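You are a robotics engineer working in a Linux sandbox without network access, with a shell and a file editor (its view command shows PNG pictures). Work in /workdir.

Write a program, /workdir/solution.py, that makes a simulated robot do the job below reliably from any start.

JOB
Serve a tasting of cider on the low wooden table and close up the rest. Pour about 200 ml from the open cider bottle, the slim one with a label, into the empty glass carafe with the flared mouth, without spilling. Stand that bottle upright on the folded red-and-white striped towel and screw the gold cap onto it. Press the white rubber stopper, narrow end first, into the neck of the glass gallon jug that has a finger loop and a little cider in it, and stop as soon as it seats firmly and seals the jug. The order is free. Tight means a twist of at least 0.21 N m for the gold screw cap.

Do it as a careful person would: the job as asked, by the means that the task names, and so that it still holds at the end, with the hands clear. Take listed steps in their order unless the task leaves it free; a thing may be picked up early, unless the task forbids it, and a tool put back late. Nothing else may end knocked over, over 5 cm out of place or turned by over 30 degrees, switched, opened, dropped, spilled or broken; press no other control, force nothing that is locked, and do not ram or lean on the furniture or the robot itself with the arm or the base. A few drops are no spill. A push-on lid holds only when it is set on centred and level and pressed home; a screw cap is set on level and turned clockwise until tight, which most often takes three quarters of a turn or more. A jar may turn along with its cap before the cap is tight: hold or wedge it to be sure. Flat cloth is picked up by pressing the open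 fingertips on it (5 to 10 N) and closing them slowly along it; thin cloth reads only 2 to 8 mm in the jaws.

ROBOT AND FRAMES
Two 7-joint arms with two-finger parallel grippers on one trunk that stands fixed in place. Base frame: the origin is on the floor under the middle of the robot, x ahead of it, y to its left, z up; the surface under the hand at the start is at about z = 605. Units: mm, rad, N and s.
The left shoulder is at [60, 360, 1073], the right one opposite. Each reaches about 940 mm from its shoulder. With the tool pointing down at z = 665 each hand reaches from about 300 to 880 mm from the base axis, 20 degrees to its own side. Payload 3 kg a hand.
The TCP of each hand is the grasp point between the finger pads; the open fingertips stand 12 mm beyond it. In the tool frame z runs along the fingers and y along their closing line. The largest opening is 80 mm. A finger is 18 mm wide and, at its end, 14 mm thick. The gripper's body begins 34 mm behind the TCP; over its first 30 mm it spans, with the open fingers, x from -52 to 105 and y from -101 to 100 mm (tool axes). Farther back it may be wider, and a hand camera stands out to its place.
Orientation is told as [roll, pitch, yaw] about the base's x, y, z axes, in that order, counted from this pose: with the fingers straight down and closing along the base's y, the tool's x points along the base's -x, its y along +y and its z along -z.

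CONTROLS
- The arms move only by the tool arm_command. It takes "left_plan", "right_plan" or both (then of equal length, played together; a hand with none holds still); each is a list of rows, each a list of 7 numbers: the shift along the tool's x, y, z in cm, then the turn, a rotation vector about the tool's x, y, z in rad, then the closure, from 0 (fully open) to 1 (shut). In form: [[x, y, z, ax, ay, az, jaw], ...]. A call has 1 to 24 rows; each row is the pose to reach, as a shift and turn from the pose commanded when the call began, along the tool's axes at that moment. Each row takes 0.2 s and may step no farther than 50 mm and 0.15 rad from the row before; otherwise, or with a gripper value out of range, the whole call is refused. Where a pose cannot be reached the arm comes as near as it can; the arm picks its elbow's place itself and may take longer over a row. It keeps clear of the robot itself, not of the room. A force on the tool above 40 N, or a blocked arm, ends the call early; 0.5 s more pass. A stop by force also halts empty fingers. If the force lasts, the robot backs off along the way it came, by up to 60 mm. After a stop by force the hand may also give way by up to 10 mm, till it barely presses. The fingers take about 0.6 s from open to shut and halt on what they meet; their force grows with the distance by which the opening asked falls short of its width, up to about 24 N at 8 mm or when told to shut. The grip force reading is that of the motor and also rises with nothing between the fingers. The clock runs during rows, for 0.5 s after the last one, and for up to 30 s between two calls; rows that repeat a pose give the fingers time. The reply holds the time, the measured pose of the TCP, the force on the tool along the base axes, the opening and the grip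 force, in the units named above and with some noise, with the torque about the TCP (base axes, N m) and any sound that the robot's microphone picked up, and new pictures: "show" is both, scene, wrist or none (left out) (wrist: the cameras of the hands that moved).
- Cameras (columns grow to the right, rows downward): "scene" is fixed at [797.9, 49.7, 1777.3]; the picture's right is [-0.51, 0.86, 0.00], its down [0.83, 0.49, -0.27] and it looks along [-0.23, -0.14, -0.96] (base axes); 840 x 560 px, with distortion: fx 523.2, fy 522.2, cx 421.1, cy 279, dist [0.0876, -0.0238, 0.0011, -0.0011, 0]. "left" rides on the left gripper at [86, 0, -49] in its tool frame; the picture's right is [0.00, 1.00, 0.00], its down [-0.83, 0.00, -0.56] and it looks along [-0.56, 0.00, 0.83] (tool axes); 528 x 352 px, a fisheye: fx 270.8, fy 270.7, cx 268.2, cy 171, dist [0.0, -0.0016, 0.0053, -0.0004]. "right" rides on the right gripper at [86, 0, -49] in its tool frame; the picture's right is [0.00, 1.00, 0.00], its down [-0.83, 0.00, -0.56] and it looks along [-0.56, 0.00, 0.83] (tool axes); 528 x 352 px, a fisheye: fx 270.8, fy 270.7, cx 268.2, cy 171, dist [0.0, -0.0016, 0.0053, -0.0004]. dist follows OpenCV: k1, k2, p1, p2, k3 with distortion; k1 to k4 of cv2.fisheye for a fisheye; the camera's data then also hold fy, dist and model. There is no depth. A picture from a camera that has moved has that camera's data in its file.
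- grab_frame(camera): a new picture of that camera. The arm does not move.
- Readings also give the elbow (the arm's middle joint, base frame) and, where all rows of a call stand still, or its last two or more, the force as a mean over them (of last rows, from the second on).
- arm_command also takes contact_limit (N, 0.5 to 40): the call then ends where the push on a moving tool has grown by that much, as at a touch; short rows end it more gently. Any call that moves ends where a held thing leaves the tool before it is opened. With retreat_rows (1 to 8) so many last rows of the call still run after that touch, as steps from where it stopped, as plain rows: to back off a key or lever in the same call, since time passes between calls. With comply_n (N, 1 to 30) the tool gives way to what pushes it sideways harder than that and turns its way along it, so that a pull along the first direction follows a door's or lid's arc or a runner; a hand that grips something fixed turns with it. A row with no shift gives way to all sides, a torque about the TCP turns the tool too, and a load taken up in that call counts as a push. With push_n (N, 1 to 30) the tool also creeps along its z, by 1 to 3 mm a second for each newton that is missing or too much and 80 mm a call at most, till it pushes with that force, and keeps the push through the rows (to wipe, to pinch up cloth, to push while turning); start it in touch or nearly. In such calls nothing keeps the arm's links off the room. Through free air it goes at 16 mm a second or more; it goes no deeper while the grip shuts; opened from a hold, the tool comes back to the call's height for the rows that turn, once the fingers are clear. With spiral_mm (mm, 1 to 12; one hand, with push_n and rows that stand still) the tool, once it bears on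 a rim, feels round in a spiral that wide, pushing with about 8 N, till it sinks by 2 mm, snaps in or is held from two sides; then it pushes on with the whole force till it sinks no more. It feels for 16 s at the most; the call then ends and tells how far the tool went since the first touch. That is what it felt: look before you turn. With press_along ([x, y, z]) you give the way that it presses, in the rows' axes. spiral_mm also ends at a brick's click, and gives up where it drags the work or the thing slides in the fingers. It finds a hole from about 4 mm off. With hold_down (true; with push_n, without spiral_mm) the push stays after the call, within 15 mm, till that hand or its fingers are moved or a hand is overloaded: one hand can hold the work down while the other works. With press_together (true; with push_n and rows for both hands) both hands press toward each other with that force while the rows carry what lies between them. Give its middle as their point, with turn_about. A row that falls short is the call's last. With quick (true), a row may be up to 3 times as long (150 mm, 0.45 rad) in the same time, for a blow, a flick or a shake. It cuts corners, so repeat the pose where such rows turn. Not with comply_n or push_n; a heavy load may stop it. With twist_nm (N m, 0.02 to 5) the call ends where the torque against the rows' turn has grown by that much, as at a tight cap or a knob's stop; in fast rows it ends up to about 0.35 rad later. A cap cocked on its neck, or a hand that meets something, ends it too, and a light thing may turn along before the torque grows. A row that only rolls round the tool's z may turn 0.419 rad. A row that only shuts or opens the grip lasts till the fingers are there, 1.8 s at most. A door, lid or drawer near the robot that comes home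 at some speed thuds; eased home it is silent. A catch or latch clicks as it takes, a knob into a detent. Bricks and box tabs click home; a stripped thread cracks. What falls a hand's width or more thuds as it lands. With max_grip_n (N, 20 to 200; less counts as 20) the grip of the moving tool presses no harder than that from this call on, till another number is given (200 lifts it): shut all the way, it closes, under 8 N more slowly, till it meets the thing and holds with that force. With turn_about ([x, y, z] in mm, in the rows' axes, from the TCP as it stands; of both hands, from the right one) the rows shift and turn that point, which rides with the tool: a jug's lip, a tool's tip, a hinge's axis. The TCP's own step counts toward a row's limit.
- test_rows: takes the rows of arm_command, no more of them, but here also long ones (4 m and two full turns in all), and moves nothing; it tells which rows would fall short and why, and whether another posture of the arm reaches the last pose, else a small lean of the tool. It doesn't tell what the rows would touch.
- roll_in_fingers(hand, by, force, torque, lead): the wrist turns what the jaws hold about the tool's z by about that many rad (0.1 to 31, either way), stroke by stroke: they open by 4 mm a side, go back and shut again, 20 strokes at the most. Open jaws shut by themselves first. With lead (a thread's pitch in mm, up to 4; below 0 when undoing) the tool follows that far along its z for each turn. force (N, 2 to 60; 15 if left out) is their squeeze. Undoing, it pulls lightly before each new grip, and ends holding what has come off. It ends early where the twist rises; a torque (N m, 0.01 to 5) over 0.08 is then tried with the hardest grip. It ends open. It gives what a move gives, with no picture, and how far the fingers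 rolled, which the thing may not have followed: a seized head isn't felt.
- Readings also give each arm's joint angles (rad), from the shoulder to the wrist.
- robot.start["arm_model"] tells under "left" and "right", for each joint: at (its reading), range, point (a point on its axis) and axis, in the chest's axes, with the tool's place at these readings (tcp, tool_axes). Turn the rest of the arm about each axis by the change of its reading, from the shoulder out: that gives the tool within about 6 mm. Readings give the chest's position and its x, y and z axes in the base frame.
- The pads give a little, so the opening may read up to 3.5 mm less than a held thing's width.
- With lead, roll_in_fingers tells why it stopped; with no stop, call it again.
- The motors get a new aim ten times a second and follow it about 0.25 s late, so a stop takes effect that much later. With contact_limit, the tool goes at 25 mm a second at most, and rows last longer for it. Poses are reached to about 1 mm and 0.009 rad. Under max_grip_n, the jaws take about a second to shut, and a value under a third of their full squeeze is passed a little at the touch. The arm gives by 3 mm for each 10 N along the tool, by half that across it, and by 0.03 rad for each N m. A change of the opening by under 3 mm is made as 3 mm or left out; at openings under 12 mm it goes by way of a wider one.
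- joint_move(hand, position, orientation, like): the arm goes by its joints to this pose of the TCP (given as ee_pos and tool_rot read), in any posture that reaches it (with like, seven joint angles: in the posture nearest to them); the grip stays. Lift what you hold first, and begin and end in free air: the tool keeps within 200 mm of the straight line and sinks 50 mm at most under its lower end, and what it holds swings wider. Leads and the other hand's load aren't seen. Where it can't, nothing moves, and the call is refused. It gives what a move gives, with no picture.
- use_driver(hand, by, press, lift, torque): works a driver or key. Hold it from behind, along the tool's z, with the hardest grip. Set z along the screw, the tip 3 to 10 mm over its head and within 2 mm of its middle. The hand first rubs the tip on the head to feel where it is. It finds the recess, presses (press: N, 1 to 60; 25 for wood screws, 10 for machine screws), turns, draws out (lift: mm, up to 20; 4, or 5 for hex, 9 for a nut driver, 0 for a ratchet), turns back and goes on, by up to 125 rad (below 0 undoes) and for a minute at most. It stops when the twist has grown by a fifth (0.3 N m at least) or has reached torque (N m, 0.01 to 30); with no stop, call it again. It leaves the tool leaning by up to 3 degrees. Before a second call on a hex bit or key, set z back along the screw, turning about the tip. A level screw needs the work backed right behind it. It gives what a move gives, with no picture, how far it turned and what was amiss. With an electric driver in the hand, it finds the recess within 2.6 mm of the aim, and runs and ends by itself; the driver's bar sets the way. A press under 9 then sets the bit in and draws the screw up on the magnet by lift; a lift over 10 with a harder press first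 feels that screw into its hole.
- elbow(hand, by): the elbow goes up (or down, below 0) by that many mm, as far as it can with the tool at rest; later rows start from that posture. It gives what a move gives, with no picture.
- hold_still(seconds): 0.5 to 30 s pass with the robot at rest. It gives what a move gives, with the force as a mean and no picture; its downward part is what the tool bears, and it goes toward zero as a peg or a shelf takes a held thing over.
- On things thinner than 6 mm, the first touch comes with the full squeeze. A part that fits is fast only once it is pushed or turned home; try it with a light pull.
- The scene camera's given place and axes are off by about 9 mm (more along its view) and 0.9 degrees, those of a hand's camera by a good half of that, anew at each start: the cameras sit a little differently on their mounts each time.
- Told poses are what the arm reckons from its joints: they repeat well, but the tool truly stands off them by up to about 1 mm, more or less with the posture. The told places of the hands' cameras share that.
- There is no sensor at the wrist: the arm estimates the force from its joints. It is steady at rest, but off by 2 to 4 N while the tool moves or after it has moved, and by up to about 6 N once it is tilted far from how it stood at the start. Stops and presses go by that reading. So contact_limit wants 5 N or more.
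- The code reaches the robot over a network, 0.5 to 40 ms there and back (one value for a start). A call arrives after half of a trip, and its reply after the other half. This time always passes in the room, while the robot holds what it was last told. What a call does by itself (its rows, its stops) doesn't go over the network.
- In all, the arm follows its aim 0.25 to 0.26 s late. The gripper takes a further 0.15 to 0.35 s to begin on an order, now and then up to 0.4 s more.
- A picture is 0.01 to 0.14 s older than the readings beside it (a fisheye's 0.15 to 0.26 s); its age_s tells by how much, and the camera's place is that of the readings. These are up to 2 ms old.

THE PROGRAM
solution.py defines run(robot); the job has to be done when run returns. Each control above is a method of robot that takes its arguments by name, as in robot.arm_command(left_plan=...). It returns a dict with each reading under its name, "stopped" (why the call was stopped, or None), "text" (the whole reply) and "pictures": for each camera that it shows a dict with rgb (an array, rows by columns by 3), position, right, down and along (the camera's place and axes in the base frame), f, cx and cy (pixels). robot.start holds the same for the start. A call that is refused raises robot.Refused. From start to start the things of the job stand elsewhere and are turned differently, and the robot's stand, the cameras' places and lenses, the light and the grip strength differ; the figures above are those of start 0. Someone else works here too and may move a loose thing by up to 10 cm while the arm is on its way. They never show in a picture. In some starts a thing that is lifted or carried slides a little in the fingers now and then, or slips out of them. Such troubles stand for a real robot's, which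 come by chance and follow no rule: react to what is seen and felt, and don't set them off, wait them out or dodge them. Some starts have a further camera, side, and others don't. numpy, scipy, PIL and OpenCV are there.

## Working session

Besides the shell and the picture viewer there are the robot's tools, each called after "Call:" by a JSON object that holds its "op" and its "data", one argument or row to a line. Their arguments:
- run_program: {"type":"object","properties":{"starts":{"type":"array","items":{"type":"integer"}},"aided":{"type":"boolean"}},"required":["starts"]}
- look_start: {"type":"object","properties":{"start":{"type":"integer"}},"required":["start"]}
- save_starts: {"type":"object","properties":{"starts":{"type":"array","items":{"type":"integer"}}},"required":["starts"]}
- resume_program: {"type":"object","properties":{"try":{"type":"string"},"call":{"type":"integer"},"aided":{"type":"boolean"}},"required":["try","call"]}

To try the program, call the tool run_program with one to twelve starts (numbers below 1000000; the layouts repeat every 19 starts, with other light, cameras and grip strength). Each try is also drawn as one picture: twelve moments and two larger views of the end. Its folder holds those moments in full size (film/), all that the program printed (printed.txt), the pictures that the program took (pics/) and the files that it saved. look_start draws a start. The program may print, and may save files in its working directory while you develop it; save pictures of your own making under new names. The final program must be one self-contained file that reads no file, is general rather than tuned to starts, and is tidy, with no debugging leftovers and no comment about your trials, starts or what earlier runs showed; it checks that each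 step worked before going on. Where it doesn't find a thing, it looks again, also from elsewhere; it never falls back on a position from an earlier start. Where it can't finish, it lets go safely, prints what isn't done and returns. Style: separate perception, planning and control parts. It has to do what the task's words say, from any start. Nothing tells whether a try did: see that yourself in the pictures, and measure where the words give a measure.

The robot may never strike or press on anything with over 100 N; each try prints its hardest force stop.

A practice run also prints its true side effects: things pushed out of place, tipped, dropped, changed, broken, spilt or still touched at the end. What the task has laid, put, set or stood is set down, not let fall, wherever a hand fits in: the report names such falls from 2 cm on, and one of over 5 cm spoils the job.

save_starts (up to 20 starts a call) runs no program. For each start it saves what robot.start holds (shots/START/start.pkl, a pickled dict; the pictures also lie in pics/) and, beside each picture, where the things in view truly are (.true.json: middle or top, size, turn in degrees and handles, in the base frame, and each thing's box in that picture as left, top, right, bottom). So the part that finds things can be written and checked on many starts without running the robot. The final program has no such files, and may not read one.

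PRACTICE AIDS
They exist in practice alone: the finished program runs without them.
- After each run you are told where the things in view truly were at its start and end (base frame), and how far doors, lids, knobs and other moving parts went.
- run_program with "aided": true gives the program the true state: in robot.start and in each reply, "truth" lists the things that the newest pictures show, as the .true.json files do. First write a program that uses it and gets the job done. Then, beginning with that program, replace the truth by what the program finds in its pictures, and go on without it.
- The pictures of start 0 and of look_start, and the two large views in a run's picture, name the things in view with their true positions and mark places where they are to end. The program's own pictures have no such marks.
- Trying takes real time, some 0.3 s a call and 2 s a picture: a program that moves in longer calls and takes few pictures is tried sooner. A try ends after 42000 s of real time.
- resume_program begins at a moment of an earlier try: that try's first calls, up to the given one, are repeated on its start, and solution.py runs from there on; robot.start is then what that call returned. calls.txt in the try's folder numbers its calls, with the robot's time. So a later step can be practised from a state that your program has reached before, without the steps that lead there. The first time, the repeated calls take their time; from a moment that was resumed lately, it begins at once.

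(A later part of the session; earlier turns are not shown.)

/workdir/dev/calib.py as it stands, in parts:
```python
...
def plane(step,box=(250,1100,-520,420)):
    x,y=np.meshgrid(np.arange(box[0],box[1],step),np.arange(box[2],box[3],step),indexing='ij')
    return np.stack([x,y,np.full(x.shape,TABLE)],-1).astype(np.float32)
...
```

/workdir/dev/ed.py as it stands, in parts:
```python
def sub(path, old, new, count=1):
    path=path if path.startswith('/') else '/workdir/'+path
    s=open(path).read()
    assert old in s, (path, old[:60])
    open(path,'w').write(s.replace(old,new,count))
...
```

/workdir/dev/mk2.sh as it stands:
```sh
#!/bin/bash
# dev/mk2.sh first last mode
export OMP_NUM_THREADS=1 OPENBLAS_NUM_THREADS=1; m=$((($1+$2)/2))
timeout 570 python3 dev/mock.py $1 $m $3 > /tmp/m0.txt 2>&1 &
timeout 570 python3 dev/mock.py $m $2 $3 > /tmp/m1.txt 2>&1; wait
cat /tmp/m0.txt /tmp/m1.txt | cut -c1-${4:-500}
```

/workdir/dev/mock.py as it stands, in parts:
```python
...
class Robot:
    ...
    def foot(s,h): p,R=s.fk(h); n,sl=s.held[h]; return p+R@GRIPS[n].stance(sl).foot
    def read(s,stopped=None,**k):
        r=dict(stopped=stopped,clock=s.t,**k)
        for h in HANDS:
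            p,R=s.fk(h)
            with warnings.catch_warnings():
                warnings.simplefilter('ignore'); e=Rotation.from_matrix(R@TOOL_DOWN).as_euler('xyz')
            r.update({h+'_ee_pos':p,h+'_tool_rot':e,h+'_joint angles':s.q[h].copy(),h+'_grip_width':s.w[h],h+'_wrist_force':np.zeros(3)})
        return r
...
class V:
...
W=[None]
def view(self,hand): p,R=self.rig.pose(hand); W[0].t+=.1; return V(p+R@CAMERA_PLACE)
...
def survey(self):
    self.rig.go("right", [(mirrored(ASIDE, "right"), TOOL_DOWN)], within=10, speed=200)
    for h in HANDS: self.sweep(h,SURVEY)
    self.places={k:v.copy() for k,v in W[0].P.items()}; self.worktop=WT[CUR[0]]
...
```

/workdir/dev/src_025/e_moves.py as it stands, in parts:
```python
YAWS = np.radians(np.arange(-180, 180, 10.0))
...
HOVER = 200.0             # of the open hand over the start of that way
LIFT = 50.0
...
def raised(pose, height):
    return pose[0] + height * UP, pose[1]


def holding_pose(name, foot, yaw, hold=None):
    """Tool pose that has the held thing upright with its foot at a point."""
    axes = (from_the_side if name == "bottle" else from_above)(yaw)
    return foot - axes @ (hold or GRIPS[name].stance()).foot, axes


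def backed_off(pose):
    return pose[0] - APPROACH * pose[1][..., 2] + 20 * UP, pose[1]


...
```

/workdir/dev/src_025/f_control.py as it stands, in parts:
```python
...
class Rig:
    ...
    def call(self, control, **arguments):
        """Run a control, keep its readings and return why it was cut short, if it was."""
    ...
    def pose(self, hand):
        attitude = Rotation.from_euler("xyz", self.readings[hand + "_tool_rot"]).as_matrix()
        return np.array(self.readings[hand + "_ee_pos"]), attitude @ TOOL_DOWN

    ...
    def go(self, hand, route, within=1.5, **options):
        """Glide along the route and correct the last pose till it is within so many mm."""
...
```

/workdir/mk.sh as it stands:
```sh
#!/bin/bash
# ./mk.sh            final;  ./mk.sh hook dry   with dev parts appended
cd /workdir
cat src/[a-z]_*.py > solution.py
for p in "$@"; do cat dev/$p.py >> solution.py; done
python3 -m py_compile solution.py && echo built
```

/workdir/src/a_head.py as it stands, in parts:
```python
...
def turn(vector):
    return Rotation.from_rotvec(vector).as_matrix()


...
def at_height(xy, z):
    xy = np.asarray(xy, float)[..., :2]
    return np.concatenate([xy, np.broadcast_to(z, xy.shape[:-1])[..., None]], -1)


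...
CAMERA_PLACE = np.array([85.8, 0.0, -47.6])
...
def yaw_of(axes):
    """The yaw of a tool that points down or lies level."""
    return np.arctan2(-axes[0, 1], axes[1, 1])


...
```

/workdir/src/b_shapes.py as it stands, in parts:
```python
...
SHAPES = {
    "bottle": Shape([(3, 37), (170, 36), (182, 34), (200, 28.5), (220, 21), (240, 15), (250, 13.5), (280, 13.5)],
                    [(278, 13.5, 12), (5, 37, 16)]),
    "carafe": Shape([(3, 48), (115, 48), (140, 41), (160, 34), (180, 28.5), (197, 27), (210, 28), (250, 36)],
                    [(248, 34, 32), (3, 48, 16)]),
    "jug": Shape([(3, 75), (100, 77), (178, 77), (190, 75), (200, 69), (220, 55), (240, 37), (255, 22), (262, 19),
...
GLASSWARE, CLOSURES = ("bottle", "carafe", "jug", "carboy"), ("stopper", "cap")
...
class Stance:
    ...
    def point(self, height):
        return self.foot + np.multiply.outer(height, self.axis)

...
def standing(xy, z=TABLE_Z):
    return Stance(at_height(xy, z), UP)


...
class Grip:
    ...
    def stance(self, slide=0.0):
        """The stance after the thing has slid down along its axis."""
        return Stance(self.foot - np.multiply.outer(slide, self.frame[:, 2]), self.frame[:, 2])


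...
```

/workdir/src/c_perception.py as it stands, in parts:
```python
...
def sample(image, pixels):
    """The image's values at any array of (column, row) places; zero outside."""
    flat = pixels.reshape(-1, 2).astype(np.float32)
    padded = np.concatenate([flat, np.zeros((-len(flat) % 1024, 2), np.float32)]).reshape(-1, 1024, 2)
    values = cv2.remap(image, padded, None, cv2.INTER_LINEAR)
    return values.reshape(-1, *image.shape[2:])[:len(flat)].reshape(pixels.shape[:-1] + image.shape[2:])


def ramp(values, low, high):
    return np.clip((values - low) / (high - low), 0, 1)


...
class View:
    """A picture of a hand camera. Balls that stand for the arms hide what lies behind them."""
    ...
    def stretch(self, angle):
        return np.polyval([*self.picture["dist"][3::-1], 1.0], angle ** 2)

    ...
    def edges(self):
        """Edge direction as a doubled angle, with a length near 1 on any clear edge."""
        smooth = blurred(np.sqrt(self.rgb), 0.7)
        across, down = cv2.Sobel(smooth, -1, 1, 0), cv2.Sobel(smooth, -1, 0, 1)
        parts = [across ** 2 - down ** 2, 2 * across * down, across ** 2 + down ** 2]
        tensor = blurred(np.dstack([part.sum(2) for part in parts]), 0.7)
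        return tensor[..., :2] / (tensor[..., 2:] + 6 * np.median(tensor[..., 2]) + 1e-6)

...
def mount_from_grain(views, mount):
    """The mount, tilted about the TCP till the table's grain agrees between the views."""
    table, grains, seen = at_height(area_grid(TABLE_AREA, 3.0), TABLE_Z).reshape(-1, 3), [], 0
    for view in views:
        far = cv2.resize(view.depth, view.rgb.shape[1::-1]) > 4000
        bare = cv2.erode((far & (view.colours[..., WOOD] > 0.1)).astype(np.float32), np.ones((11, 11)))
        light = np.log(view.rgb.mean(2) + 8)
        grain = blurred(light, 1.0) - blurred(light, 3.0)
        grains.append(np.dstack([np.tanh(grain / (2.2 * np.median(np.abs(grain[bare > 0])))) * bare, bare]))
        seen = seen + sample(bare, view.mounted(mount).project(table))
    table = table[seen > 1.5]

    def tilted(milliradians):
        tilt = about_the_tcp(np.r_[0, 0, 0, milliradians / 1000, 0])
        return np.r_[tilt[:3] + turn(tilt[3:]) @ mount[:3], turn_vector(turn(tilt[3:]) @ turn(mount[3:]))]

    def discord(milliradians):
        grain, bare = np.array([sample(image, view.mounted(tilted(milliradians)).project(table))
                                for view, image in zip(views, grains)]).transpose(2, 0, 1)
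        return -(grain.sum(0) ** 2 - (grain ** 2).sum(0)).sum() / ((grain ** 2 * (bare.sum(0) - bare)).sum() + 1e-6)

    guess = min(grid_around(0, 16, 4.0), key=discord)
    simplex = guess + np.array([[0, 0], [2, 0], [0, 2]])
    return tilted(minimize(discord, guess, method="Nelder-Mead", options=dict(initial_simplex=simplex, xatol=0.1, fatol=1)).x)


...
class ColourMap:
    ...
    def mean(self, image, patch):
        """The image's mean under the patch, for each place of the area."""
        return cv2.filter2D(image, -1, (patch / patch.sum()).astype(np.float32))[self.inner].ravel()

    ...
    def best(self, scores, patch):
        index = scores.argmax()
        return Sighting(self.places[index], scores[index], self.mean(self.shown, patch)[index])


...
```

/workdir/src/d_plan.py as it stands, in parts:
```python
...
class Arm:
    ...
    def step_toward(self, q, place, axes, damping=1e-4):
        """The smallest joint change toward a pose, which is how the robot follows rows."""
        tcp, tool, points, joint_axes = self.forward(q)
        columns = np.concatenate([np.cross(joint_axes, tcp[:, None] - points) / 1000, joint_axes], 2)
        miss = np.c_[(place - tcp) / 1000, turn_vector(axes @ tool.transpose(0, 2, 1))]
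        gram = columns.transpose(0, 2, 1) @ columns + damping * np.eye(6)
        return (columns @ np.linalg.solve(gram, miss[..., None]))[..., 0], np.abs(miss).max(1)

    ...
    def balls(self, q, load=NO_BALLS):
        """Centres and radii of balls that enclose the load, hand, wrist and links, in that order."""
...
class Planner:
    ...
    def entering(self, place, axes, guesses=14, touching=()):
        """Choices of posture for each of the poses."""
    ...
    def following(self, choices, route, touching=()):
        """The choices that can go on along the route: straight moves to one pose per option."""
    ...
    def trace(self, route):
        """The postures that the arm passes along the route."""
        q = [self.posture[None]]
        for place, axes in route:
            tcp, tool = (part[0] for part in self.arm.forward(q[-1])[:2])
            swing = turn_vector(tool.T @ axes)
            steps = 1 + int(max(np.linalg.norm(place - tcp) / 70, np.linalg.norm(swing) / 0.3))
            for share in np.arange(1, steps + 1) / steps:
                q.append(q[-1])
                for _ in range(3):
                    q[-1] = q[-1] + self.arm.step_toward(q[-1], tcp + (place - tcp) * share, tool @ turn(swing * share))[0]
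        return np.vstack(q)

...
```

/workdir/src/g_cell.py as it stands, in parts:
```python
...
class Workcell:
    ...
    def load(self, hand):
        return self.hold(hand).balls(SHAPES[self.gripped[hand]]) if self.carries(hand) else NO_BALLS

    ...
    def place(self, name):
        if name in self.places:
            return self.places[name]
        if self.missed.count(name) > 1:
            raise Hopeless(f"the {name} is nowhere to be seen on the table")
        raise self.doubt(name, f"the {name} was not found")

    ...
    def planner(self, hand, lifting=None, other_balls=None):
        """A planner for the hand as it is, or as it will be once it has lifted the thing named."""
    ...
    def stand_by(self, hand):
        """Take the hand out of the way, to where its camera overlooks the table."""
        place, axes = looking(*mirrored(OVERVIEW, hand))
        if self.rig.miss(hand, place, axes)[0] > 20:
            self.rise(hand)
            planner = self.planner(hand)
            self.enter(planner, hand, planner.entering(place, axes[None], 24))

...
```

```bash
cd /workdir && cat dev/mock.py | head -120; cat > dev/z9.py <<'EOF'
from mock import *
seed,mode=int(sys.argv[1]),sys.argv[2]
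r=W[0]=Robot(seed,mode)
print({k:v.round().tolist() for k,v in r.P.items()})
cell=Workcell(r); cell.survey(); cell.stand_by('left'); cell.stand_by('right')
pl=cell.planner('left'); foot=cell.foot('bottle')
grasp = holding_pose("bottle", foot, YAWS)
c=pl.entering(*raised(backed_off(grasp), HOVER)); print('enter',len(c),sorted(set(np.degrees(YAWS[c.option]).round())))
c=pl.following(c,[backed_off(grasp)]); print('down',len(c),sorted(set(np.degrees(YAWS[c.option]).round())))
c=pl.following(c,[grasp,raised(grasp,LIFT)],('bottle',)); print('grasp',len(c),sorted(set(np.degrees(YAWS[c.option]).round())))
EOF
python3 dev/z9.py 27 r
```

```text
# kinematic mock: python3 dev/mock.py first last [mode]
from lib import *
import lib,io,contextlib,traceback
PP={**pickle.load(open('dev/P0.pkl','rb')),**pickle.load(open('dev/P1.pkl','rb'))}
RAD=dict(bottle=37,carafe=49,jug=80,carboy=122,stopper=20,cap=16,towel=95)
WT=pickle.load(open('dev/wt.pkl','rb')); CUR=[0]
def okay(P,n,xy,gap=25):
    return xy[0]<870 and cv2.pointPolygonTest(WT[CUR[0]],tuple(xy),True)>min(RAD[n],60) and all(np.linalg.norm(xy-q)>RAD[n]+RAD[k]+gap for k,q in P.items() if k!=n)
class Robot:
    class Refused(Exception): pass
    def __init__(s,seed,mode):
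        CUR[0]=seed%19; s.rng=rng=np.random.default_rng(seed); s.mode=mode; s.P={k:np.array(v,float) for k,v in PP[seed%19].items()}
        if 'j' in mode:
            for n in s.P:
                for _ in range(50):
                    xy=s.P[n]+rng.uniform(-60,60,2)
                    if n!='carboy' and okay(s.P,n,xy): s.P[n]=xy; break
        if 'r' in mode:
            o=s.P['stopper']-[430,-130]; BOX=dict(jug=(435,690,-355,-155),carafe=(555,740,-145,50),bottle=(395,745,-50,285),towel=(590,865,115,275))
            while True:
                for n,b in BOX.items(): s.P[n]=np.array([rng.uniform(*b[:2]),rng.uniform(*b[2:])])+o
                if all(np.linalg.norm(s.P[n]-q)>RAD[n]+RAD[k]+30 for n in BOX for k,q in s.P.items() if k!=n): break
        st=pickle.load(open(f'shots/{seed%19}/start.pkl','rb')); s.arms={h:Arm(st,h) for h in HANDS}
        s.q={h:np.array(st[h+'_joint angles']) for h in HANDS}; s.w={h:80. for h in HANDS}; s.held={}; s.t=0; s.done=set(); s.vol=0; s.z={n:605. for n in s.P}
        s.tip={n:(rng.choice([1.5,1.5,np.pi]),rng.uniform(0,6.3)) for n in('cap','stopper')} if 't' in mode else {}; s.worst={}; s.events=[]; s.press=0; s.mover=rng.choice(['bottle','carafe','jug','stopper','cap','towel']) if 'm' in mode else None; s.reach=rng.uniform(200,400); s.wet=None; s.dropper=('cap','stopper')[seed%2]
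        s.start=dict(s.read(),arm_model=st['arm_model'],**{'chest position':st['chest position']})
    def fk(s,h): p,R=s.arms[h].forward(s.q[h])[:2]; return p[0],R[0]
    def foot(s,h): p,R=s.fk(h); n,sl=s.held[h]; return p+R@GRIPS[n].stance(sl).foot
    def read(s,stopped=None,**k):
        r=dict(stopped=stopped,clock=s.t,**k)
        for h in HANDS:
            p,R=s.fk(h)
            with warnings.catch_warnings():
                warnings.simplefilter('ignore'); e=Rotation.from_matrix(R@TOOL_DOWN).as_euler('xyz')
            r.update({h+'_ee_pos':p,h+'_tool_rot':e,h+'_joint angles':s.q[h].copy(),h+'_grip_width':s.w[h],h+'_wrist_force':np.zeros(3)})
        return r
    def watch(s,h):
        if h in s.held:
            n=s.held[h][0]; f=s.foot(h); s.P[n]=f[:2].copy(); s.z[n]=f[2]
            if n=='bottle':
                t=np.degrees(np.arccos(np.clip(-s.fk(h)[1][2,0],-1,1))); s.vol=max(s.vol,min(s.vol+11,(t-79)*42))
                if t>76 and s.wet is None: s.wet=s.t
            if 's' in s.mode and n=='bottle' and f[2]>645 and s.rng.random()<.01: s.held[h][1]+=s.rng.uniform(8,22); s.events.append(('slide',round(s.t)))
            if 'd' in s.mode and h in s.held and n==s.dropper and f[2]>880:
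                s.dropper=None; del s.held[h]; s.w[h]=0; s.z[n]=605.
                while True:
                    xy=f[:2]+s.rng.normal(size=2)*110
                    if cv2.pointPolygonTest(WT[CUR[0]],tuple(xy),True)>5 and all(np.linalg.norm(xy-q)>RAD[n]+RAD[k]+2 for k,q in s.P.items() if k!=n and s.z[k]<700): break
                s.P[n]=xy; s.events.append(('drop',n,xy.round().tolist(),min((round(np.linalg.norm(xy-q)-RAD[k]-RAD[n]),k) for k,q in s.P.items() if k in GLASSWARE)))
                t=s.rng.choice([1.5,1.5,1.5,np.pi,0] if n=='stopper' else [0,np.pi,np.pi,1.5])
                if t: s.tip[n]=(t,s.rng.uniform(0,6.3))
            if 'o' in s.mode and h in s.held and n!='bottle' and 625<f[2]<700 and s.rng.random()<.03: del s.held[h]; s.w[h]=0; s.z[n]=605.; s.P[n]+=s.rng.normal(size=2)*15; s.events.append(('out',n,round(s.t)))
        load=GRIPS[s.held[h][0]].stance(s.held[h][1]).balls(SHAPES[s.held[h][0]]) if h in s.held else NO_BALLS
        c,r=s.arms[h].balls(s.q[h],load); c=c[0]; hand=len(load)+HAND_BALLS; p=s.fk(h)[0]; gaps={}
        for n,xy in s.P.items():
            if s.z[n]>640 or n in [v[0] for k,v in s.held.items() if k==h] or (n=='towel'): continue
            g=np.min([gap_to_cylinder(c,*xy,a,605+b)-r for a,b in ENVELOPES[n]],0)
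            near=np.linalg.norm(p[:2]-xy)<(62 if h=='left' else 15) or (h=='left' and n=='carafe' and s.fk(h)[1][2,0]>-.95)
            gaps[n]=g[hand:].min() if near else g.min()
        o=s.arms[OTHER[h]].body(s.q[OTHER[h]]); gaps['arm']=(np.linalg.norm(c[:,None]-o[:,:3],axis=-1)-r[:,None]-o[:,3]).min()
        gaps['table']=(c[len(load)+4:,2]-r[len(load)+4:]-605).min()+10
        for n,g in gaps.items():
            if g<s.worst.get((h,n),(2,))[0]: s.worst[h,n]=(round(g),round(s.t))
        n=s.mover
        if n and s.t>35 and s.z[n]==605 and n not in [v[0] for v in s.held.values()] and np.linalg.norm(p-at_height(s.P[n],700))<s.reach:
            for _ in range(100):
                xy=s.P[n]+heading(s.rng.uniform(0,7))[:2]*s.rng.uniform(30,100); b=np.vstack([s.arms[k].body(s.q[k]) for k in HANDS])
                if okay(s.P,n,xy) and (gap_to_cylinder(b[:,:3],*xy,RAD[n],605+ENVELOPES[n][-1][1])-b[:,3]).min()>40: s.P[n]=xy; s.events.append(('moved',n,round(s.t))); break
            s.mover=None
    def touch(s,h):
        p,R=s.fk(h)
        if h in s.held:
            n=s.held[h][0]; f=s.foot(h); v={'cap':'bottle','stopper':'jug'}.get(n)
            if v and np.linalg.norm(f[:2]-s.P[v])<8: return f[2]<=605+SHAPES[v].height-10.5
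            return p[2]<626 if n in s.tip else f[2]<=floor_under(f,s.P)+.5
        return s.w[h]<5 and s.z['stopper']>800 and np.linalg.norm(p[:2]-s.P['stopper'])<15 and p[2]<944
    def arm_command(s,left_plan=None,right_plan=None,contact_limit=None,**k):
        h='left' if left_plan else 'right'; rows=np.array(left_plan or right_plan); p0,R0=s.fk(h); s.t+=.5; prev=np.zeros(6)
        assert len(rows)<=24
        for row in rows:
            assert np.linalg.norm(row[:3]-prev[:3])<=5.001 and np.linalg.norm(turn_vector(turn(prev[3:]).T@turn(row[3:6])))<=.1501,(row,prev); prev=row[:6]
            for _ in range(3): s.q[h]=np.clip(s.q[h]+s.arms[h].step_toward(s.q[h][None],p0+R0@row[:3]*10,R0@turn(row[3:6]))[0][0],s.arms[h].low-.3,s.arms[h].high)
            s.t+=.2; s.watch(h)
            if contact_limit and s.touch(h): return s.read('touch')
        want=80*(1-rows[-1][6]); p,R=s.fk(h)
        if want<s.w[h]-1 and h not in s.held:
            s.w[h]=want; s.t+=.6
            for n in GRIPS:
                if np.linalg.norm(p+R@GRIPS[n].foot-at_height(s.P[n],s.z[n]))<12 or (n!='bottle' and s.z[n]==605 and np.linalg.norm(p-at_height(s.P[n],625))<12):
                    s.held[h]=[n,0.]; s.w[h]=GRIPS[n].width
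                    if n!='bottle' and R[2,2]>-.99: s.tip.setdefault(n,(0.,0.))
                    if n in s.tip: t,b=s.tip[n]; s.ax=R.T@(heading(b)*np.sin(t)+UP*np.cos(t))
        elif want>s.w[h]+1:
            s.w[h]=want; s.t+=.6
            if h in s.held:
                n=s.held.pop(h)[0]; s.z[n]=round(s.z[n]) if s.z[n]>612 else 605.
                if n in s.tip:
                    a=R@s.ax; t=np.arccos(min(a[2],1)); s.z[n]=605.; s.P[n]=p[:2]; s.events.append((n,round(np.degrees(t))))
                    if t<.55: del s.tip[n]
                    else: s.tip[n]=(1.5 if t<2.1 else np.pi,np.arctan2(a[1],a[0]))
        if h=='right' and s.touch(h) and h not in s.held:
            s.press+=1
            if s.press>3: s.done.add('stopper'); return s.read(heard='snap')
        return s.read()
    def joint_move(s,hand,position,orientation,like):
        q0=s.q[hand]
        for a in np.linspace(0,1,7)[1:]: s.q[hand]=q0+(np.array(like)-q0)*a; s.t+=.28; s.watch(hand)
        return s.read()
    def hold_still(s,seconds): s.t+=seconds+.5; return s.read()
    def roll_in_fingers(s,hand,by,**k):
        s.t+=27; s.held.pop(hand); s.w[hand]=40; s.done.add('cap'); return s.read('the twist rose to the torque asked',**{'fingers rolled':4.5})
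class V:
    def __init__(s,eye): s.eye=eye; s.picture=s.balls=None
W=[None]
def view(self,hand): p,R=self.rig.pose(hand); W[0].t+=.1; return V(p+R@CAMERA_PLACE)
Workcell.view=view
def survey(self):
    self.rig.go("right", [(mirrored(ASIDE, "right"), TOOL_DOWN)], within=10, speed=200)
    for h in HANDS: self.sweep(h,SURVEY)
    self.places={k:v.copy() for k,v in W[0].P.items()}; self.worktop=WT[CUR[0]]
{'carboy': [1018.0, -120.0], 'jug': [681.0, -235.0], 'carafe': [625.0, 28.0], 'bottle': [784.0, -46.0], 'towel': [759.0, 170.0], 'stopper': [479.0, -131.0], 'cap': [500.0, 28.0]}
enter 51 [np.float64(-100.0), np.float64(-90.0), np.float64(-80.0), np.float64(-70.0), np.float64(-60.0), np.float64(-50.0), np.float64(-10.0), np.float64(0.0)]
down 0 []
grasp 0 []
```

```bash
cd /workdir && ./mk.sh hook dry
```

```text
built
```

Call:
{"op": "run_program", "data": {
  "starts": [206,208],
  "aided": true
}}

```text
start 206: the program ran to its end; ended at 333 s after 230 calls; force stops 0; side effects: none; picture: runs/027_start206/film.png
truly, at the start (base frame, mm): dry cider bottle middle [573.0, 240.0, 745.0], turned 146.0 degrees; carafe middle [566.0, -33.0, 730.0], turned -166.0 degrees; folded tea towel middle [754.0, 259.0, 613.0], turned -105.0 degrees; gallon jug with bung middle [656.0, -215.0, 757.0], turned 163.0 degrees
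truly, at the end (base frame, mm): dry cider bottle middle [754.0, 259.0, 758.0], turned 157.0 degrees; carafe middle [566.0, -33.0, 730.0], turned -166.0 degrees; folded tea towel middle [754.0, 259.0, 611.0], turned -105.0 degrees; gallon jug with bung middle [656.0, -215.0, 757.0], turned 163.0 degrees; rubber bung middle [656.0, -215.0, 914.0], turned 60.0 degrees; gold screw cap middle [754.0, 259.0, 893.0], turned 51.0 degrees
ked for HEARD None [559.7 135.5 736.9] [559.4 132.7 887.8] {'fingers rolled': 4.59, 'strokes': 3}
[ 297.8 #202] screw_tight  cpu 0.0
[ 297.8 #202] cap_bottle  cpu 4.1
[ 297.8 #203] TRUE cap [560. 133. 883.] -> [560. 133. 880.] tilt 0 [872.0, 888.0] tcp [560. 136. 737.] [559. 133. 888.] view<check_hold<regroup
[ 297.8 #203] take_bottle  cpu 0.0
[ 306.7 #209] TRUE cap [560. 133. 880.] -> [560. 133. 928.] tilt 0 [920.0, 936.0] tcp [560. 135. 784.] [ 557. -344. 1123.] view<check_hold<lift<lift_off<ready_to_carry
[ 306.7 #210] bottle_slide -1.0 cpu 0.0
[ 307.8 #212] plan_standing (7, array([25.7]), array([0.47])) cpu 0.1
[ 311.1 #214] TRUE cap [560. 133. 928.] -> [755. 257. 944.] tilt 1 [936.0, 953.0] tcp [754. 261. 801.] [ 558. -344. 1123.] view<check_hold<carry_bottle<stand_on_towel
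[ 312.1 #216] confirm ('towel', array([754., 256.]), np.float32(0.66)) cpu 0.1
[ 318.2 #218] arm_command glide<lower<lower_bottle<stand_on_towel STOP stopped in row 7 (left hand): the force on the tool changed by as much as was asked; the c HEARD None [753.7 261.  753.6] [ 557.5 -344.3 1123.3] {}
[ 319.4 #219] arm_command glide<lower<lower_bottle<stand_on_towel STOP stopped in row 3 (left hand): the force on the tool changed by as much as was asked; the c HEARD None [753.7 260.8 753.7] [ 557.4 -344.4 1123.3] {}
[ 319.4 #219] lower (True, array([753.7, 260.8, 753.7])) cpu 0.0
[ 319.4 #220] TRUE cap [755. 257. 944.] -> [755. 257. 897.] tilt 1 [889.0, 905.0] tcp [754. 261. 754.] [ 557. -344. 1123.] view<check_hold<lower_bottle<stand_on_towel
[ 319.4 #220] lower_bottle  cpu 0.0
[ 320.9 #221] leave [753.5 261.9 755.5] [-0.8  2.   0.8] 80.0
[ 323.2 #222] leave [750.9 275.4 743.1] [-0.5 -1.4 -0.6] 80.0
[ 324.8 #223] leave [750.7 276.3 763.5] [-0.5 -1.1 -1.2] 80.0
[ 326.5 #224] leave [743.7 319.6 773.3] [-1.4 -2.6 -0.7] 80.0
[ 329.0 #225] leave [ 742.6  319.4 1000.1] [-1.  -2.  -0.6] 80.0
[ 329.0 #225] leave_bottle  cpu 0.0
[ 333.4 #229] TRUE bottle [754. 258. 762.] -> [754. 259. 758.] tilt 0 [618.0, 898.0] tcp [ 557.  345. 1124.] [ 557. -344. 1124.] view<review<stand_on_towel
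[ 333.4 #229] TRUE cap [755. 257. 897.] -> [754. 259. 893.] tilt 0 [885.0, 901.0] tcp [ 557.  345. 1124.] [ 557. -344. 1124.] view<review<stand_on_towel
[ 333.4 #230] confirm ('bottle', array([754.53, 258.38]), np.float64(1.13)) cpu 0.0
[ 333.4 #230] confirm ('towel', array([754., 256.]), np.float32(0.86)) cpu 0.1
[ 333.4 #230] stand_on_towel  cpu 1.0
[ 333.4 #230] empty_hands  cpu 0.0
[ 333.4 #230] END peak MB 362

start 208: the program ran to its end; ended at 336 s after 224 calls; force stops 0; side effects: none; picture: runs/027_start208/film.png
truly, at the start (base frame, mm): dry cider bottle middle [560.0, 209.0, 745.0], turned -3.0 degrees; carafe middle [627.0, 10.0, 730.0], turned 13.0 degrees; folded tea towel middle [762.0, 210.0, 613.0], turned 133.0 degrees; gallon jug with bung middle [626.0, -306.0, 757.0], turned 130.0 degrees
truly, at the end (base frame, mm): dry cider bottle middle [762.0, 211.0, 758.0], turned 25.0 degrees; carafe middle [627.0, 10.0, 730.0], turned 13.0 degrees; folded tea towel middle [762.0, 210.0, 611.0], turned 133.0 degrees; gallon jug with bung middle [626.0, -306.0, 757.0], turned 130.0 degrees; rubber bung middle [626.0, -306.0, 914.0], turned 51.0 degrees; gold screw cap middle [762.0, 211.0, 893.0], turned 86.0 degrees
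 asked for HEARD None [557.3 133.4 734.8] [558.4 130.2 889.6] {'fingers rolled': 4.8, 'strokes': 4}
[ 303.4 #197] screw_tight  cpu 0.0
[ 303.4 #197] cap_bottle  cpu 3.3
[ 303.4 #198] TRUE cap [558. 131. 883.] -> [559. 131. 880.] tilt 0 [872.0, 888.0] tcp [557. 133. 735.] [558. 130. 890.] view<check_hold<regroup
[ 303.4 #198] take_bottle  cpu 0.0
[ 309.5 #203] TRUE cap [559. 131. 880.] -> [558. 131. 930.] tilt 0 [922.0, 938.0] tcp [558. 133. 785.] [ 557. -345. 1124.] view<check_hold<lift<lift_off<ready_to_carry
[ 309.5 #204] bottle_slide -2.5 cpu 0.0
[ 310.6 #206] plan_standing (7, array([25.03]), array([0.46])) cpu 0.0
[ 313.8 #208] TRUE cap [558. 131. 930.] -> [761. 209. 947.] tilt 0 [939.0, 955.0] tcp [760. 212. 801.] [ 557. -346. 1124.] view<check_hold<carry_bottle<stand_on_towel
[ 314.9 #210] confirm ('towel', array([754., 204.]), np.float32(0.77)) cpu 0.1
[ 321.1 #212] arm_command glide<lower<lower_bottle<stand_on_towel STOP stopped in row 8 (left hand): the force on the tool changed by as much as was asked; the c HEARD None [761.1 212.4 751.8] [ 557.1 -345.5 1123.8] {}
[ 322.4 #213] arm_command glide<lower<lower_bottle<stand_on_towel STOP stopped in row 4 (left hand): the force on the tool changed by as much as was asked; the c HEARD None [761.2 212.6 751.7] [ 557.1 -345.5 1123.8] {}
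[ 322.4 #213] lower (True, array([761.2, 212.6, 751.7])) cpu 0.0
[ 322.4 #214] TRUE cap [761. 209. 947.] -> [762. 210. 897.] tilt 0 [889.0, 905.0] tcp [761. 213. 752.] [ 557. -346. 1124.] view<check_hold<lower_bottle<stand_on_towel
[ 322.4 #214] lower_bottle  cpu 0.0
[ 323.7 #215] leave [761.  212.9 752. ] [-0.9  1.4 -1.4] 80.1
[ 326.0 #216] leave [757.4 227.8 742. ] [-2.9  0.1 -1. ] 80.1
[ 327.5 #217] leave [759.  228.4 762. ] [-2.  -0.4 -1.8] 80.1
[ 329.3 #218] leave [751.2 271.9 771.9] [-2.8 -1.2 -2.4] 80.1
[ 331.8 #219] leave [750.9 272.2 999.8] [-2.  -0.3 -1.9] 80.1
[ 331.8 #219] leave_bottle  cpu 0.0
[ 336.3 #223] TRUE bottle [762. 210. 762.] -> [762. 211. 758.] tilt 0 [618.0, 898.0] tcp [ 558.  345. 1123.] [ 557. -346. 1124.] view<review<stand_on_towel
[ 336.3 #223] TRUE cap [762. 210. 897.] -> [762. 211. 893.] tilt 0 [885.0, 901.0] tcp [ 558.  345. 1123.] [ 557. -346. 1124.] view<review<stand_on_towel
[ 336.3 #224] confirm ('bottle', array([762.51, 209.19]), np.float64(0.82)) cpu 0.0
[ 336.3 #224] confirm ('towel', array([762., 208.]), np.float32(1.01)) cpu 0.1
[ 336.3 #224] stand_on_towel  cpu 0.9
[ 336.3 #224] empty_hands  cpu 0.0
[ 336.3 #224] END peak MB 361
```

```bash
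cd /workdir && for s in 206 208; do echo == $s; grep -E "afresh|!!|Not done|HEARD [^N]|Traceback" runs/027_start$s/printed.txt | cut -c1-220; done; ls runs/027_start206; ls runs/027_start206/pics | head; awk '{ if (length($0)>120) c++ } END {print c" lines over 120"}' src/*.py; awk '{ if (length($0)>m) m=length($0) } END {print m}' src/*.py
```

```text
== 206
[ 138.1 #92] arm_command press_stopper<stopper_jug STOP  HEARD snap [ 556.3  345.4 1124.2] [ 657.4 -215.5  943. ] {}
== 208
[ 130.7 #84] arm_command press_stopper<stopper_jug STOP  HEARD snap [ 556.8  345.5 1124.5] [ 626.  -306.   942.8] {}
calls.txt
film
film.png
log.pkl
pics
printed.txt
solution.py
000_left.json
000_left.png
000_right.json
000_right.png
000_scene.json
000_scene.png
005_left.json
005_left.png
008_left.json
008_left.png
15 lines over 120
135
```

```bash
cd /workdir && ./mk.sh && awk 'length($0)>120 {print FILENAME":"FNR": "$0}' src/*.py; python3 - <<'EOF'
import ast,re,collections
s=open('/workdir/solution.py').read(); t=ast.parse(s)
defs=[]
for n in ast.walk(t):
    if isinstance(n,(ast.FunctionDef,ast.ClassDef)): defs.append(n.name)
for n in t.body:
    if isinstance(n,ast.Assign):
        for x in ast.walk(n.targets[0]):
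            if isinstance(x,ast.Name): defs.append(x.id)
    if isinstance(n,(ast.Import,ast.ImportFrom)):
        for a in n.names: defs.append(a.asname or a.name)
use=collections.Counter()
for n in ast.walk(t):
    if isinstance(n,ast.Name) and isinstance(n.ctx,ast.Load): use[n.id]+=1
    if isinstance(n,ast.Attribute): use[n.attr]+=1
print('unused',[d for d in defs if not use[d]])
for f in ast.walk(t):
    if isinstance(f,ast.FunctionDef):
        st={x.id for x in ast.walk(f) if isinstance(x,ast.Name) and isinstance(x.ctx,ast.Store)}|{a.arg for a in f.args.args}
        ld={x.id for x in ast.walk(f) if isinstance(x,ast.Name) and isinstance(x.ctx,ast.Load)}
        u=st-ld-{'_','self'}
        if u: print(f.name,u)
EOF
sed -n 128,185p src/c_perception.py
```

```text
built
src/c_perception.py:79:         return View(dict(self.picture, position=CAMERA_PLACE, right=right, down=down, along=along), self.mount, self.wood)
src/c_perception.py:88:         return local[..., :2] * (angle * self.stretch(np.minimum(angle, 1.3)) / across)[..., None] * self.focal + self.centre
src/c_perception.py:197:     return tilted(minimize(discord, guess, method="Nelder-Mead", options=dict(initial_simplex=simplex, xatol=0.1, fatol=1)).x)
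src/c_perception.py:222:         agreement = (edges[..., 0] * (across ** 2 - down ** 2) + edges[..., 1] * 2 * across * down) / (across ** 2 + down ** 2 + 1e-12)
src/c_perception.py:284:             self.colours, self.shown = self.colours + sample(view.colours, pixels) * weight[..., None], self.shown + weight
src/c_perception.py:318:         scores = (plane.mean(cloth, inside) - 0.6 * plane.mean(cloth, around)) * ramp(plane.mean(red, inside), 0.01, 0.08)
src/c_perception.py:421:     arcs = stance.point(heights)[:, None] + SHAPES["bottle"].radius * (np.cos(around) * outermost + np.sin(around) * aside)
src/d_plan.py:186:             steps = 1 + int(max(np.linalg.norm(place - tcp, axis=1).max() / 25, np.linalg.norm(swing, axis=1).max() / 0.13))
src/d_plan.py:209:                     q[-1] = q[-1] + self.arm.step_toward(q[-1], tcp + (place - tcp) * share, tool @ turn(swing * share))[0]
src/e_moves.py:66:     """Poses to grip a tipped or cramped closure in, the lean to set it down at, and a price for how little that helps."""
src/e_moves.py:133:     others = [standing(xy).balls(SHAPES[name]) for name, xy in planner.places if name in ("jug", "carboy", "cap", "stopper")]
src/f_control.py:62:         ends = np.cumsum([1e-3 + max(np.linalg.norm(shift) / speed, np.linalg.norm(swing) / spin) for shift, swing in legs])
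src/f_control.py:68:             aims.append((poses[leg][0] + legs[leg][0] * (progress - leg), poses[leg][1] @ turn(legs[leg][1] * (progress - leg))))
src/f_control.py:117:                 if self.call("joint_move", hand=hand, position=place.tolist(), orientation=attitude.tolist(), like=q.tolist()):
src/j_steps.py:87:     rig.go("right", [holding_pose("cap", at_height(middle, rim - 10), yaw_of(rig.pose("right")[1]))], within=0.6, speed=30)
unused ['run', '__init__', '__init__', '__init__', '__init__', '__len__', '__init__', '__init__', '__init__', '__init__']

    @cached_property
    def colours(self):
        """How much each pixel looks like wood, gold, white and red."""
        red, yellow = self.tint[..., 0], self.tint[..., 1]
        return np.dstack([ramp(np.hypot(red, 0.6 * yellow), 0.17, 0.1),
                          ramp(yellow, 0.2, 0.45),
                          ramp(-red - yellow, 0.17, 0.3) * ramp(self.rgb.mean(2), 30, 60),
                          ramp(red - yellow, 0.14, 0.45) * ramp(red, -0.2, -0.05)]).astype(np.float32)


def about_the_tcp(change):
    """A camera mount that is turned about the TCP, not about the lens."""
    pivot = -CAMERA_AXES.T @ CAMERA_PLACE
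    return np.r_[change[:3] + pivot - turn(change[3:]) @ pivot, change[3:]]


def mount_from_fingers(views):
    """The mount that lays the edges of the open fingers onto their mean picture."""
    ends = np.concatenate([FINGER_EDGES, FINGER_EDGES[:, ::-1] * [1, -1, 1]])
    points = (ends[:, :1] + (ends[:, 1:] - ends[:, :1]) * np.linspace(0.12, 0.88, 12)[:, None]).reshape(-1, 3)
    onward = points + np.repeat(0.1 * unit(ends[:, 1] - ends[:, 0]), 12, axis=0)
    whiteness = np.mean([np.sqrt(view.rgb.min(2)) for view in views], 0)
    camera, scale = views[0].in_tool_frame(), np.array([1, 1, 1, 0.003, 0.003, 0.003])

    def misfit(change, slopes, shifts=np.zeros(3)):
        camera.mounted(about_the_tcp(change * scale))
        moved = (shifts @ CAMERA_AXES.T)[..., None, :]
        pixels = camera.project(points - moved)
        along = unit(camera.project(onward - moved) - pixels)
        down, across = (map_coordinates(slope, np.moveaxis(pixels, -1, 0)[::-1], order=1) for slope in slopes)
        rise = down * along[..., 0] - across * along[..., 1]
        fingers = (np.sign(rise) * np.sqrt(np.abs(rise) + 0.05)).reshape(*rise.shape[:-1], 2, -1).mean(-1)
        return 2e-4 * change[3:] @ change[3:] - fingers.mean(-1) + 0.25 * np.ptp(fingers, axis=-1)

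    slopes = {sigma: np.gradient(blurred(whiteness, sigma)) for sigma in (3, 2, 0.9)}
    shifts = np.stack(combinations(np.arange(-15, 15.1, 1.25), np.arange(-15, 15.1, 1.25), np.arange(-24, 25, 3.0)), 1)
    fits = []
    for shift in shifts[np.argsort(misfit(np.zeros(6), slopes[3], shifts))[:3]]:
        change = np.r_[shift, 0, 0, 0]
        for sigma in (2, 0.9):
            change = minimize(misfit, change, (slopes[sigma],), "Powell", options=dict(xtol=1e-2, ftol=1e-5)).x
        fits.append(change)
    return about_the_tcp(min(fits, key=lambda fit: misfit(fit, slopes[0.9])) * scale)


def mount_from_grain(views, mount):
    """The mount, tilted about the TCP till the table's grain agrees between the views."""
    table, grains, seen = at_height(area_grid(TABLE_AREA, 3.0), TABLE_Z).reshape(-1, 3), [], 0
    for view in views:
        far = cv2.resize(view.depth, view.rgb.shape[1::-1]) > 4000
        bare = cv2.erode((far & (view.colours[..., WOOD] > 0.1)).astype(np.float32), np.ones((11, 11)))
        light = np.log(view.rgb.mean(2) + 8)
        grain = blurred(light, 1.0) - blurred(light, 3.0)
        grains.append(np.dstack([np.tanh(grain / (2.2 * np.median(np.abs(grain[bare > 0])))) * bare, bare]))
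        seen = seen + sample(bare, view.mounted(mount).project(table))
    table = table[seen > 1.5]
```

```bash
cd /workdir && cp -r src dev/src_027 && python3 - <<'EOF'
exec(open('/workdir/dev/ed.py').read())
P='src/c_perception.py'
sub(P,'''        return View(dict(self.picture, position=CAMERA_PLACE, right=right, down=down, along=along), self.mount, self.wood)
''','''        picture = dict(self.picture, position=CAMERA_PLACE, right=right, down=down, along=along)
        return View(picture, self.mount, self.wood)
''')
sub(P,'''        return local[..., :2] * (angle * self.stretch(np.minimum(angle, 1.3)) / across)[..., None] * self.focal + self.centre
''','''        scale = angle * self.stretch(np.minimum(angle, 1.3)) / across
        return local[..., :2] * scale[..., None] * self.focal + self.centre
''')
sub(P,'''    simplex = guess + np.array([[0, 0], [2, 0], [0, 2]])
    return tilted(minimize(discord, guess, method="Nelder-Mead", options=dict(initial_simplex=simplex, xatol=0.1, fatol=1)).x)
''','''    options = dict(initial_simplex=guess + np.array([[0, 0], [2, 0], [0, 2]]), xatol=0.1, fatol=1)
    return tilted(minimize(discord, guess, method="Nelder-Mead", options=options).x)
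''')
sub(P,'''        agreement = (edges[..., 0] * (across ** 2 - down ** 2) + edges[..., 1] * 2 * across * down) / (across ** 2 + down ** 2 + 1e-12)
''','''        agreement = edges[..., 0] * (across ** 2 - down ** 2) + edges[..., 1] * 2 * across * down
        agreement = agreement / (across ** 2 + down ** 2 + 1e-12)
''')
sub(P,'''            self.colours, self.shown = self.colours + sample(view.colours, pixels) * weight[..., None], self.shown + weight
''','''            self.colours = self.colours + sample(view.colours, pixels) * weight[..., None]
            self.shown = self.shown + weight
''')
sub(P,'''        scores = (plane.mean(cloth, inside) - 0.6 * plane.mean(cloth, around)) * ramp(plane.mean(red, inside), 0.01, 0.08)
        sightings.append(plane.best(scores, inside))
''','''        contrast = plane.mean(cloth, inside) - 0.6 * plane.mean(cloth, around)
        sightings.append(plane.best(contrast * ramp(plane.mean(red, inside), 0.01, 0.08), inside))
''')
sub(P,'''    arcs = stance.point(heights)[:, None] + SHAPES["bottle"].radius * (np.cos(around) * outermost + np.sin(around) * aside)
''','''    arc = SHAPES["bottle"].radius * (np.cos(around) * outermost + np.sin(around) * aside)
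    arcs = stance.point(heights)[:, None] + arc
''')
P='src/d_plan.py'
sub(P,'''            steps = 1 + int(max(np.linalg.norm(place - tcp, axis=1).max() / 25, np.linalg.norm(swing, axis=1).max() / 0.13))
''','''            length, angle = np.linalg.norm(place - tcp, axis=1).max(), np.linalg.norm(swing, axis=1).max()
            steps = 1 + int(max(length / 25, angle / 0.13))
''')
sub(P,'''                q.append(q[-1])
                for _ in range(3):
                    q[-1] = q[-1] + self.arm.step_toward(q[-1], tcp + (place - tcp) * share, tool @ turn(swing * share))[0]
''','''                aim = tcp + (place - tcp) * share, tool @ turn(swing * share)
                q.append(q[-1])
                for _ in range(3):
                    q[-1] = q[-1] + self.arm.step_toward(q[-1], *aim)[0]
''')
P='src/e_moves.py'
sub(P,'''    """Poses to grip a tipped or cramped closure in, the lean to set it down at, and a price for how little that helps."""
''','''    """Poses to grip a tipped or cramped closure in, the leans to set it down at, and a price for each."""
''')
sub(P,'''    others = [standing(xy).balls(SHAPES[name]) for name, xy in planner.places if name in ("jug", "carboy", "cap", "stopper")]
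''','''    others = [standing(xy).balls(SHAPES[name]) for name, xy in planner.places if name in ("jug", "carboy", *CLOSURES)]
''')
P='src/f_control.py'
sub(P,'''        ends = np.cumsum([1e-3 + max(np.linalg.norm(shift) / speed, np.linalg.norm(swing) / spin) for shift, swing in legs])
''','''        ends = np.cumsum(1e-3 + (np.linalg.norm(legs, axis=-1) / [speed, spin]).max(1))
''')
sub(P,'''            aims.append((poses[leg][0] + legs[leg][0] * (progress - leg), poses[leg][1] @ turn(legs[leg][1] * (progress - leg))))
''','''            shift, swing = np.multiply(legs[leg], progress - leg)
            aims.append((poses[leg][0] + shift, poses[leg][1] @ turn(swing)))
''')
sub(P,'''                if self.call("joint_move", hand=hand, position=place.tolist(), orientation=attitude.tolist(), like=q.tolist()):
''','''                if self.call("joint_move", hand=hand, position=place.tolist(), orientation=attitude.tolist(),
                             like=q.tolist()):
''')
P='src/j_steps.py'
sub(P,'''    rig.go("right", [holding_pose("cap", at_height(middle, rim - 10), yaw_of(rig.pose("right")[1]))], within=0.6, speed=30)
''','''    centred = holding_pose("cap", at_height(middle, rim - 10), yaw_of(rig.pose("right")[1]))
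    rig.go("right", [centred], within=0.6, speed=30)
''')
EOF
./mk.sh && awk 'length($0)>120' src/*.py; sed -n 120,200p dev/mock.py; cat dev/lib.py
```

```text
built
    self.places={k:v.copy() for k,v in W[0].P.items()}; self.worktop=WT[CUR[0]]
Workcell.survey=survey
def find(views,name,area,things):
    xy=W[0].P[name]; ok=area[0]-2<=xy[0]<=area[1]+2 and area[2]-2<=xy[1]<=area[3]+2
    return Sighting(xy.copy() if ok else np.array(area[::2]),float(ok),len(views))
lib.find=find
lib.refined=lambda views,shape,xy,*a:Sighting(min(W[0].P.values(),key=lambda q:np.linalg.norm(q-xy)).copy(),1,1)
lib.crossed_bearings=lambda views,shape,xy,z:find(views,[k for k,v in MOUTHS.items() if v is shape][0],area_around(xy,9),0)
lib.slide_of_closure=lambda v,n:0.
Workcell.bottle_slide=lambda self,v:W[0].held['left'][1]-self.slides['left']
def att(views,name,foot):
    r=W[0]; t,b=r.tip.get(name,(0.,0.)); sh=SHAPES[name]
    return Attitude(at_height(r.P[name],605+(sh.radii.mean() if 0<t<3 else sh.height/2)),t,b,1)
lib.closure_attitude=att
lib.carafe_walls=lambda v,c:W[0].vol
lib.cider_in_carafe=lambda a,b:a-b
_pw=plan_watch
_tu=Pour.take_up_positions
def tu(self):
    r=_tu(self); p,R=self.rig.pose('right'); e=p+R@CAMERA_PLACE; d=e[:2]-self.carafe
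    W[0].events.append(f"yaw {np.degrees(self.yaw):.0f} way {self.way:.0f} off {(np.degrees(np.arctan2(d[1],d[0])-self.yaw)+180)%360-180:.0f} d {np.linalg.norm(d):.0f} z {e[2]-605:.0f}"); return r
Pour.take_up_positions=tu
if __name__=='__main__':
  mode=sys.argv[3] if len(sys.argv)>3 else ''
  for seed in (range(int(sys.argv[1]),int(sys.argv[2]))):
    r=W[0]=Robot(seed,mode); lib.RANDOM=np.random.default_rng(0); out=io.StringIO(); t=time.time()
    with contextlib.redirect_stdout(out):
        try: run(r)
        except Exception: traceback.print_exc(file=out)
    ok=r.done=={'cap','stopper'} and 180<r.vol<235 and np.linalg.norm(r.P['bottle']-r.P['towel'])<25 and not r.held
    txt=[l.replace('Starting afresh: ','>') for l in out.getvalue().split('\n') if l and not l.startswith('The carafe')]; txt=[f'{k}x{len(list(g))}' for k,g in __import__('itertools').groupby(txt)]
    if not ok or txt or 'v' in mode or r.worst: print(seed,'OK ' if ok else 'BAD',f't {r.t:.0f} wet {r.t-(r.wet or r.t):.0f} cpu {time.time()-t:.0f}',[e for e in r.events if 'v' in mode or e[0]!='y'],r.worst or '',*txt,flush=True)
import sys,glob,pickle,json,time,os
sys.path.insert(0,'/workdir/dev'); os.chdir('/workdir')
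for _f in sorted(glob.glob('/workdir/src/[a-z]_*.py')): exec(compile(open(_f).read(),_f,'exec'))
from mont import mont
np.set_printoptions(precision=2,suppress=True,linewidth=200)
RUNS={s:(f'004_start{s}' if s in(2,4) else f'005_start{s}' if s<14 else f'006_start{s}') for s in range(19)}
def load(run): return [x[1] for x in pickle.load(open(f'runs/{run}/log.pkl','rb')) if x[0]=='snap']
START=pickle.load(open('shots/16/start.pkl','rb')); ARMS={h:Arm(START,h) for h in HANDS}
def truth(s):
    T={}
    for c in('scene','left','right'):
        for t in json.load(open(f'shots/{s}/pics/000_{c}.true.json'))['things']: T[t['name']]=np.array(t['centre'][:2])
    return dict(bottle=T['dry cider bottle'],carafe=T['carafe'],jug=T['gallon jug with bung'],towel=T['folded tea towel'])
def blockers(x):
    st=x['state']; h=x['cam']; out=[]
    for k in HANDS:
        X,r=ARMS[k].balls(np.array(st[k+'_joint angles'])); b=np.c_[X[0],r]; out.append(b[len(TOOL_BALLS):] if k==h else b)
    R=Rotation.from_euler('xyz',st[h+'_tool_rot']).as_matrix()@TOOL_DOWN
    return np.vstack(out+[placed(finger_balls(st[h+'_grip_width']),np.array(st[h+'_ee_pos']),R)])
CAL=pickle.load(open('dev/cal.pkl','rb')) if os.path.exists('dev/cal.pkl') else {}
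def mkview(x,s): return View(x['pic'],*CAL[s,x['cam']],blockers(x))
def views(s): return [mkview(x,s) for x in load(RUNS[s]) if x['tag'].startswith('sv')]
SHORT={'dry cider bottle':'bottle','folded tea towel':'towel','gallon jug with bung':'jug','gold screw cap':'cap','rubber bung':'stopper','receiving carboy':'carboy'}
def tr(x): return {SHORT.get(t['name'],t['name']):t for t in x['truth'] or []}
def pose(x,h='left'): st=x['state']; return np.array(st[h+'_ee_pos']),Rotation.from_euler('xyz',st[h+'_tool_rot']).as_matrix()@TOOL_DOWN
def xview(x,extra=NO_BALLS): return View(x['pic'],*x['cal'],np.vstack([blockers(x),extra]))
def draw(v,sh,foot,fr=np.eye(3),K=2,im=None,col=(255,0,255)):
    P,N,W=sh.outline(((v.eye-foot)@fr)[None]); P=P[0]@fr.T+foot; px=v.project(P)
    if im is None: im=cv2.resize(v.picture['rgb'],None,fx=K,fy=K,interpolation=cv2.INTER_CUBIC)
    for p,w,s in zip(px,W[0],v.shows(P,px)):
        if w>0 and np.abs(p).max()<1e4: cv2.circle(im,tuple(np.round((p+.5)*K-.5).astype(int)),1,col if s else (0,0,255),-1)
    return im
def label(im,t): im=np.ascontiguousarray(im); cv2.putText(im,t,(5,18),0,.6,(255,255,0),2); return im
```

```bash
cd /workdir && cat > dev/z10.py <<'EOF'
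import sys,glob,pickle,numpy as np
def ld(d):
    g={'__name__':'__main__'}
    exec(compile(''.join(open(f).read() for f in sorted(glob.glob(d+'/[a-z]_*.py'))),d,'exec'),g); return g
L=[x[1] for x in pickle.load(open('runs/027_start206/log.pkl','rb'))]
for d in('dev/src_027','src'):
    g=ld(d); sv=[x for x in L if 'sweep' in x['tag'] and x['cam']=='left']
    cal=g['calibrate']([g['View'](x['pic']) for x in sv]); V=[g['View'](x['pic'],*cal) for x in sv]
    P={}; out=[]
    for n in('jug','bottle','towel','cap'):
        s=g['find'](V,n,g['TABLE_AREA'],P); P[n]=s.xy; out+=[*s.xy,s.score]
    st=g['Stance'](np.array([573,240,700.]),g['unit']([0,1,.3]))
    print(np.round(cal[0],4),np.round(out,4),g['slide_by_cider'](V[1],st),g['slide_of_closure'](V[0],'cap'))
EOF
python3 dev/z10.py; dev/mk2.sh 0 19 ""
```

```text
[-1.06770e+00 -1.15890e+00  1.04843e+01  9.00000e-04  1.30000e-03
 -1.10000e-03] [ 655.75   -216.        1.0625  574.      238.25      0.9818  754.
  256.        1.4306  450.       30.        0.8818] 0.0 3.7
[-1.06770e+00 -1.15890e+00  1.04843e+01  9.00000e-04  1.30000e-03
 -1.10000e-03] [ 655.75   -216.        1.0625  574.      238.25      0.9818  754.
  256.        1.4306  450.       30.        0.8818] 0.0 3.7
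6 OK  t 335 wet 182 cpu 13 []  >there is no place to cap the bottle.x1
```

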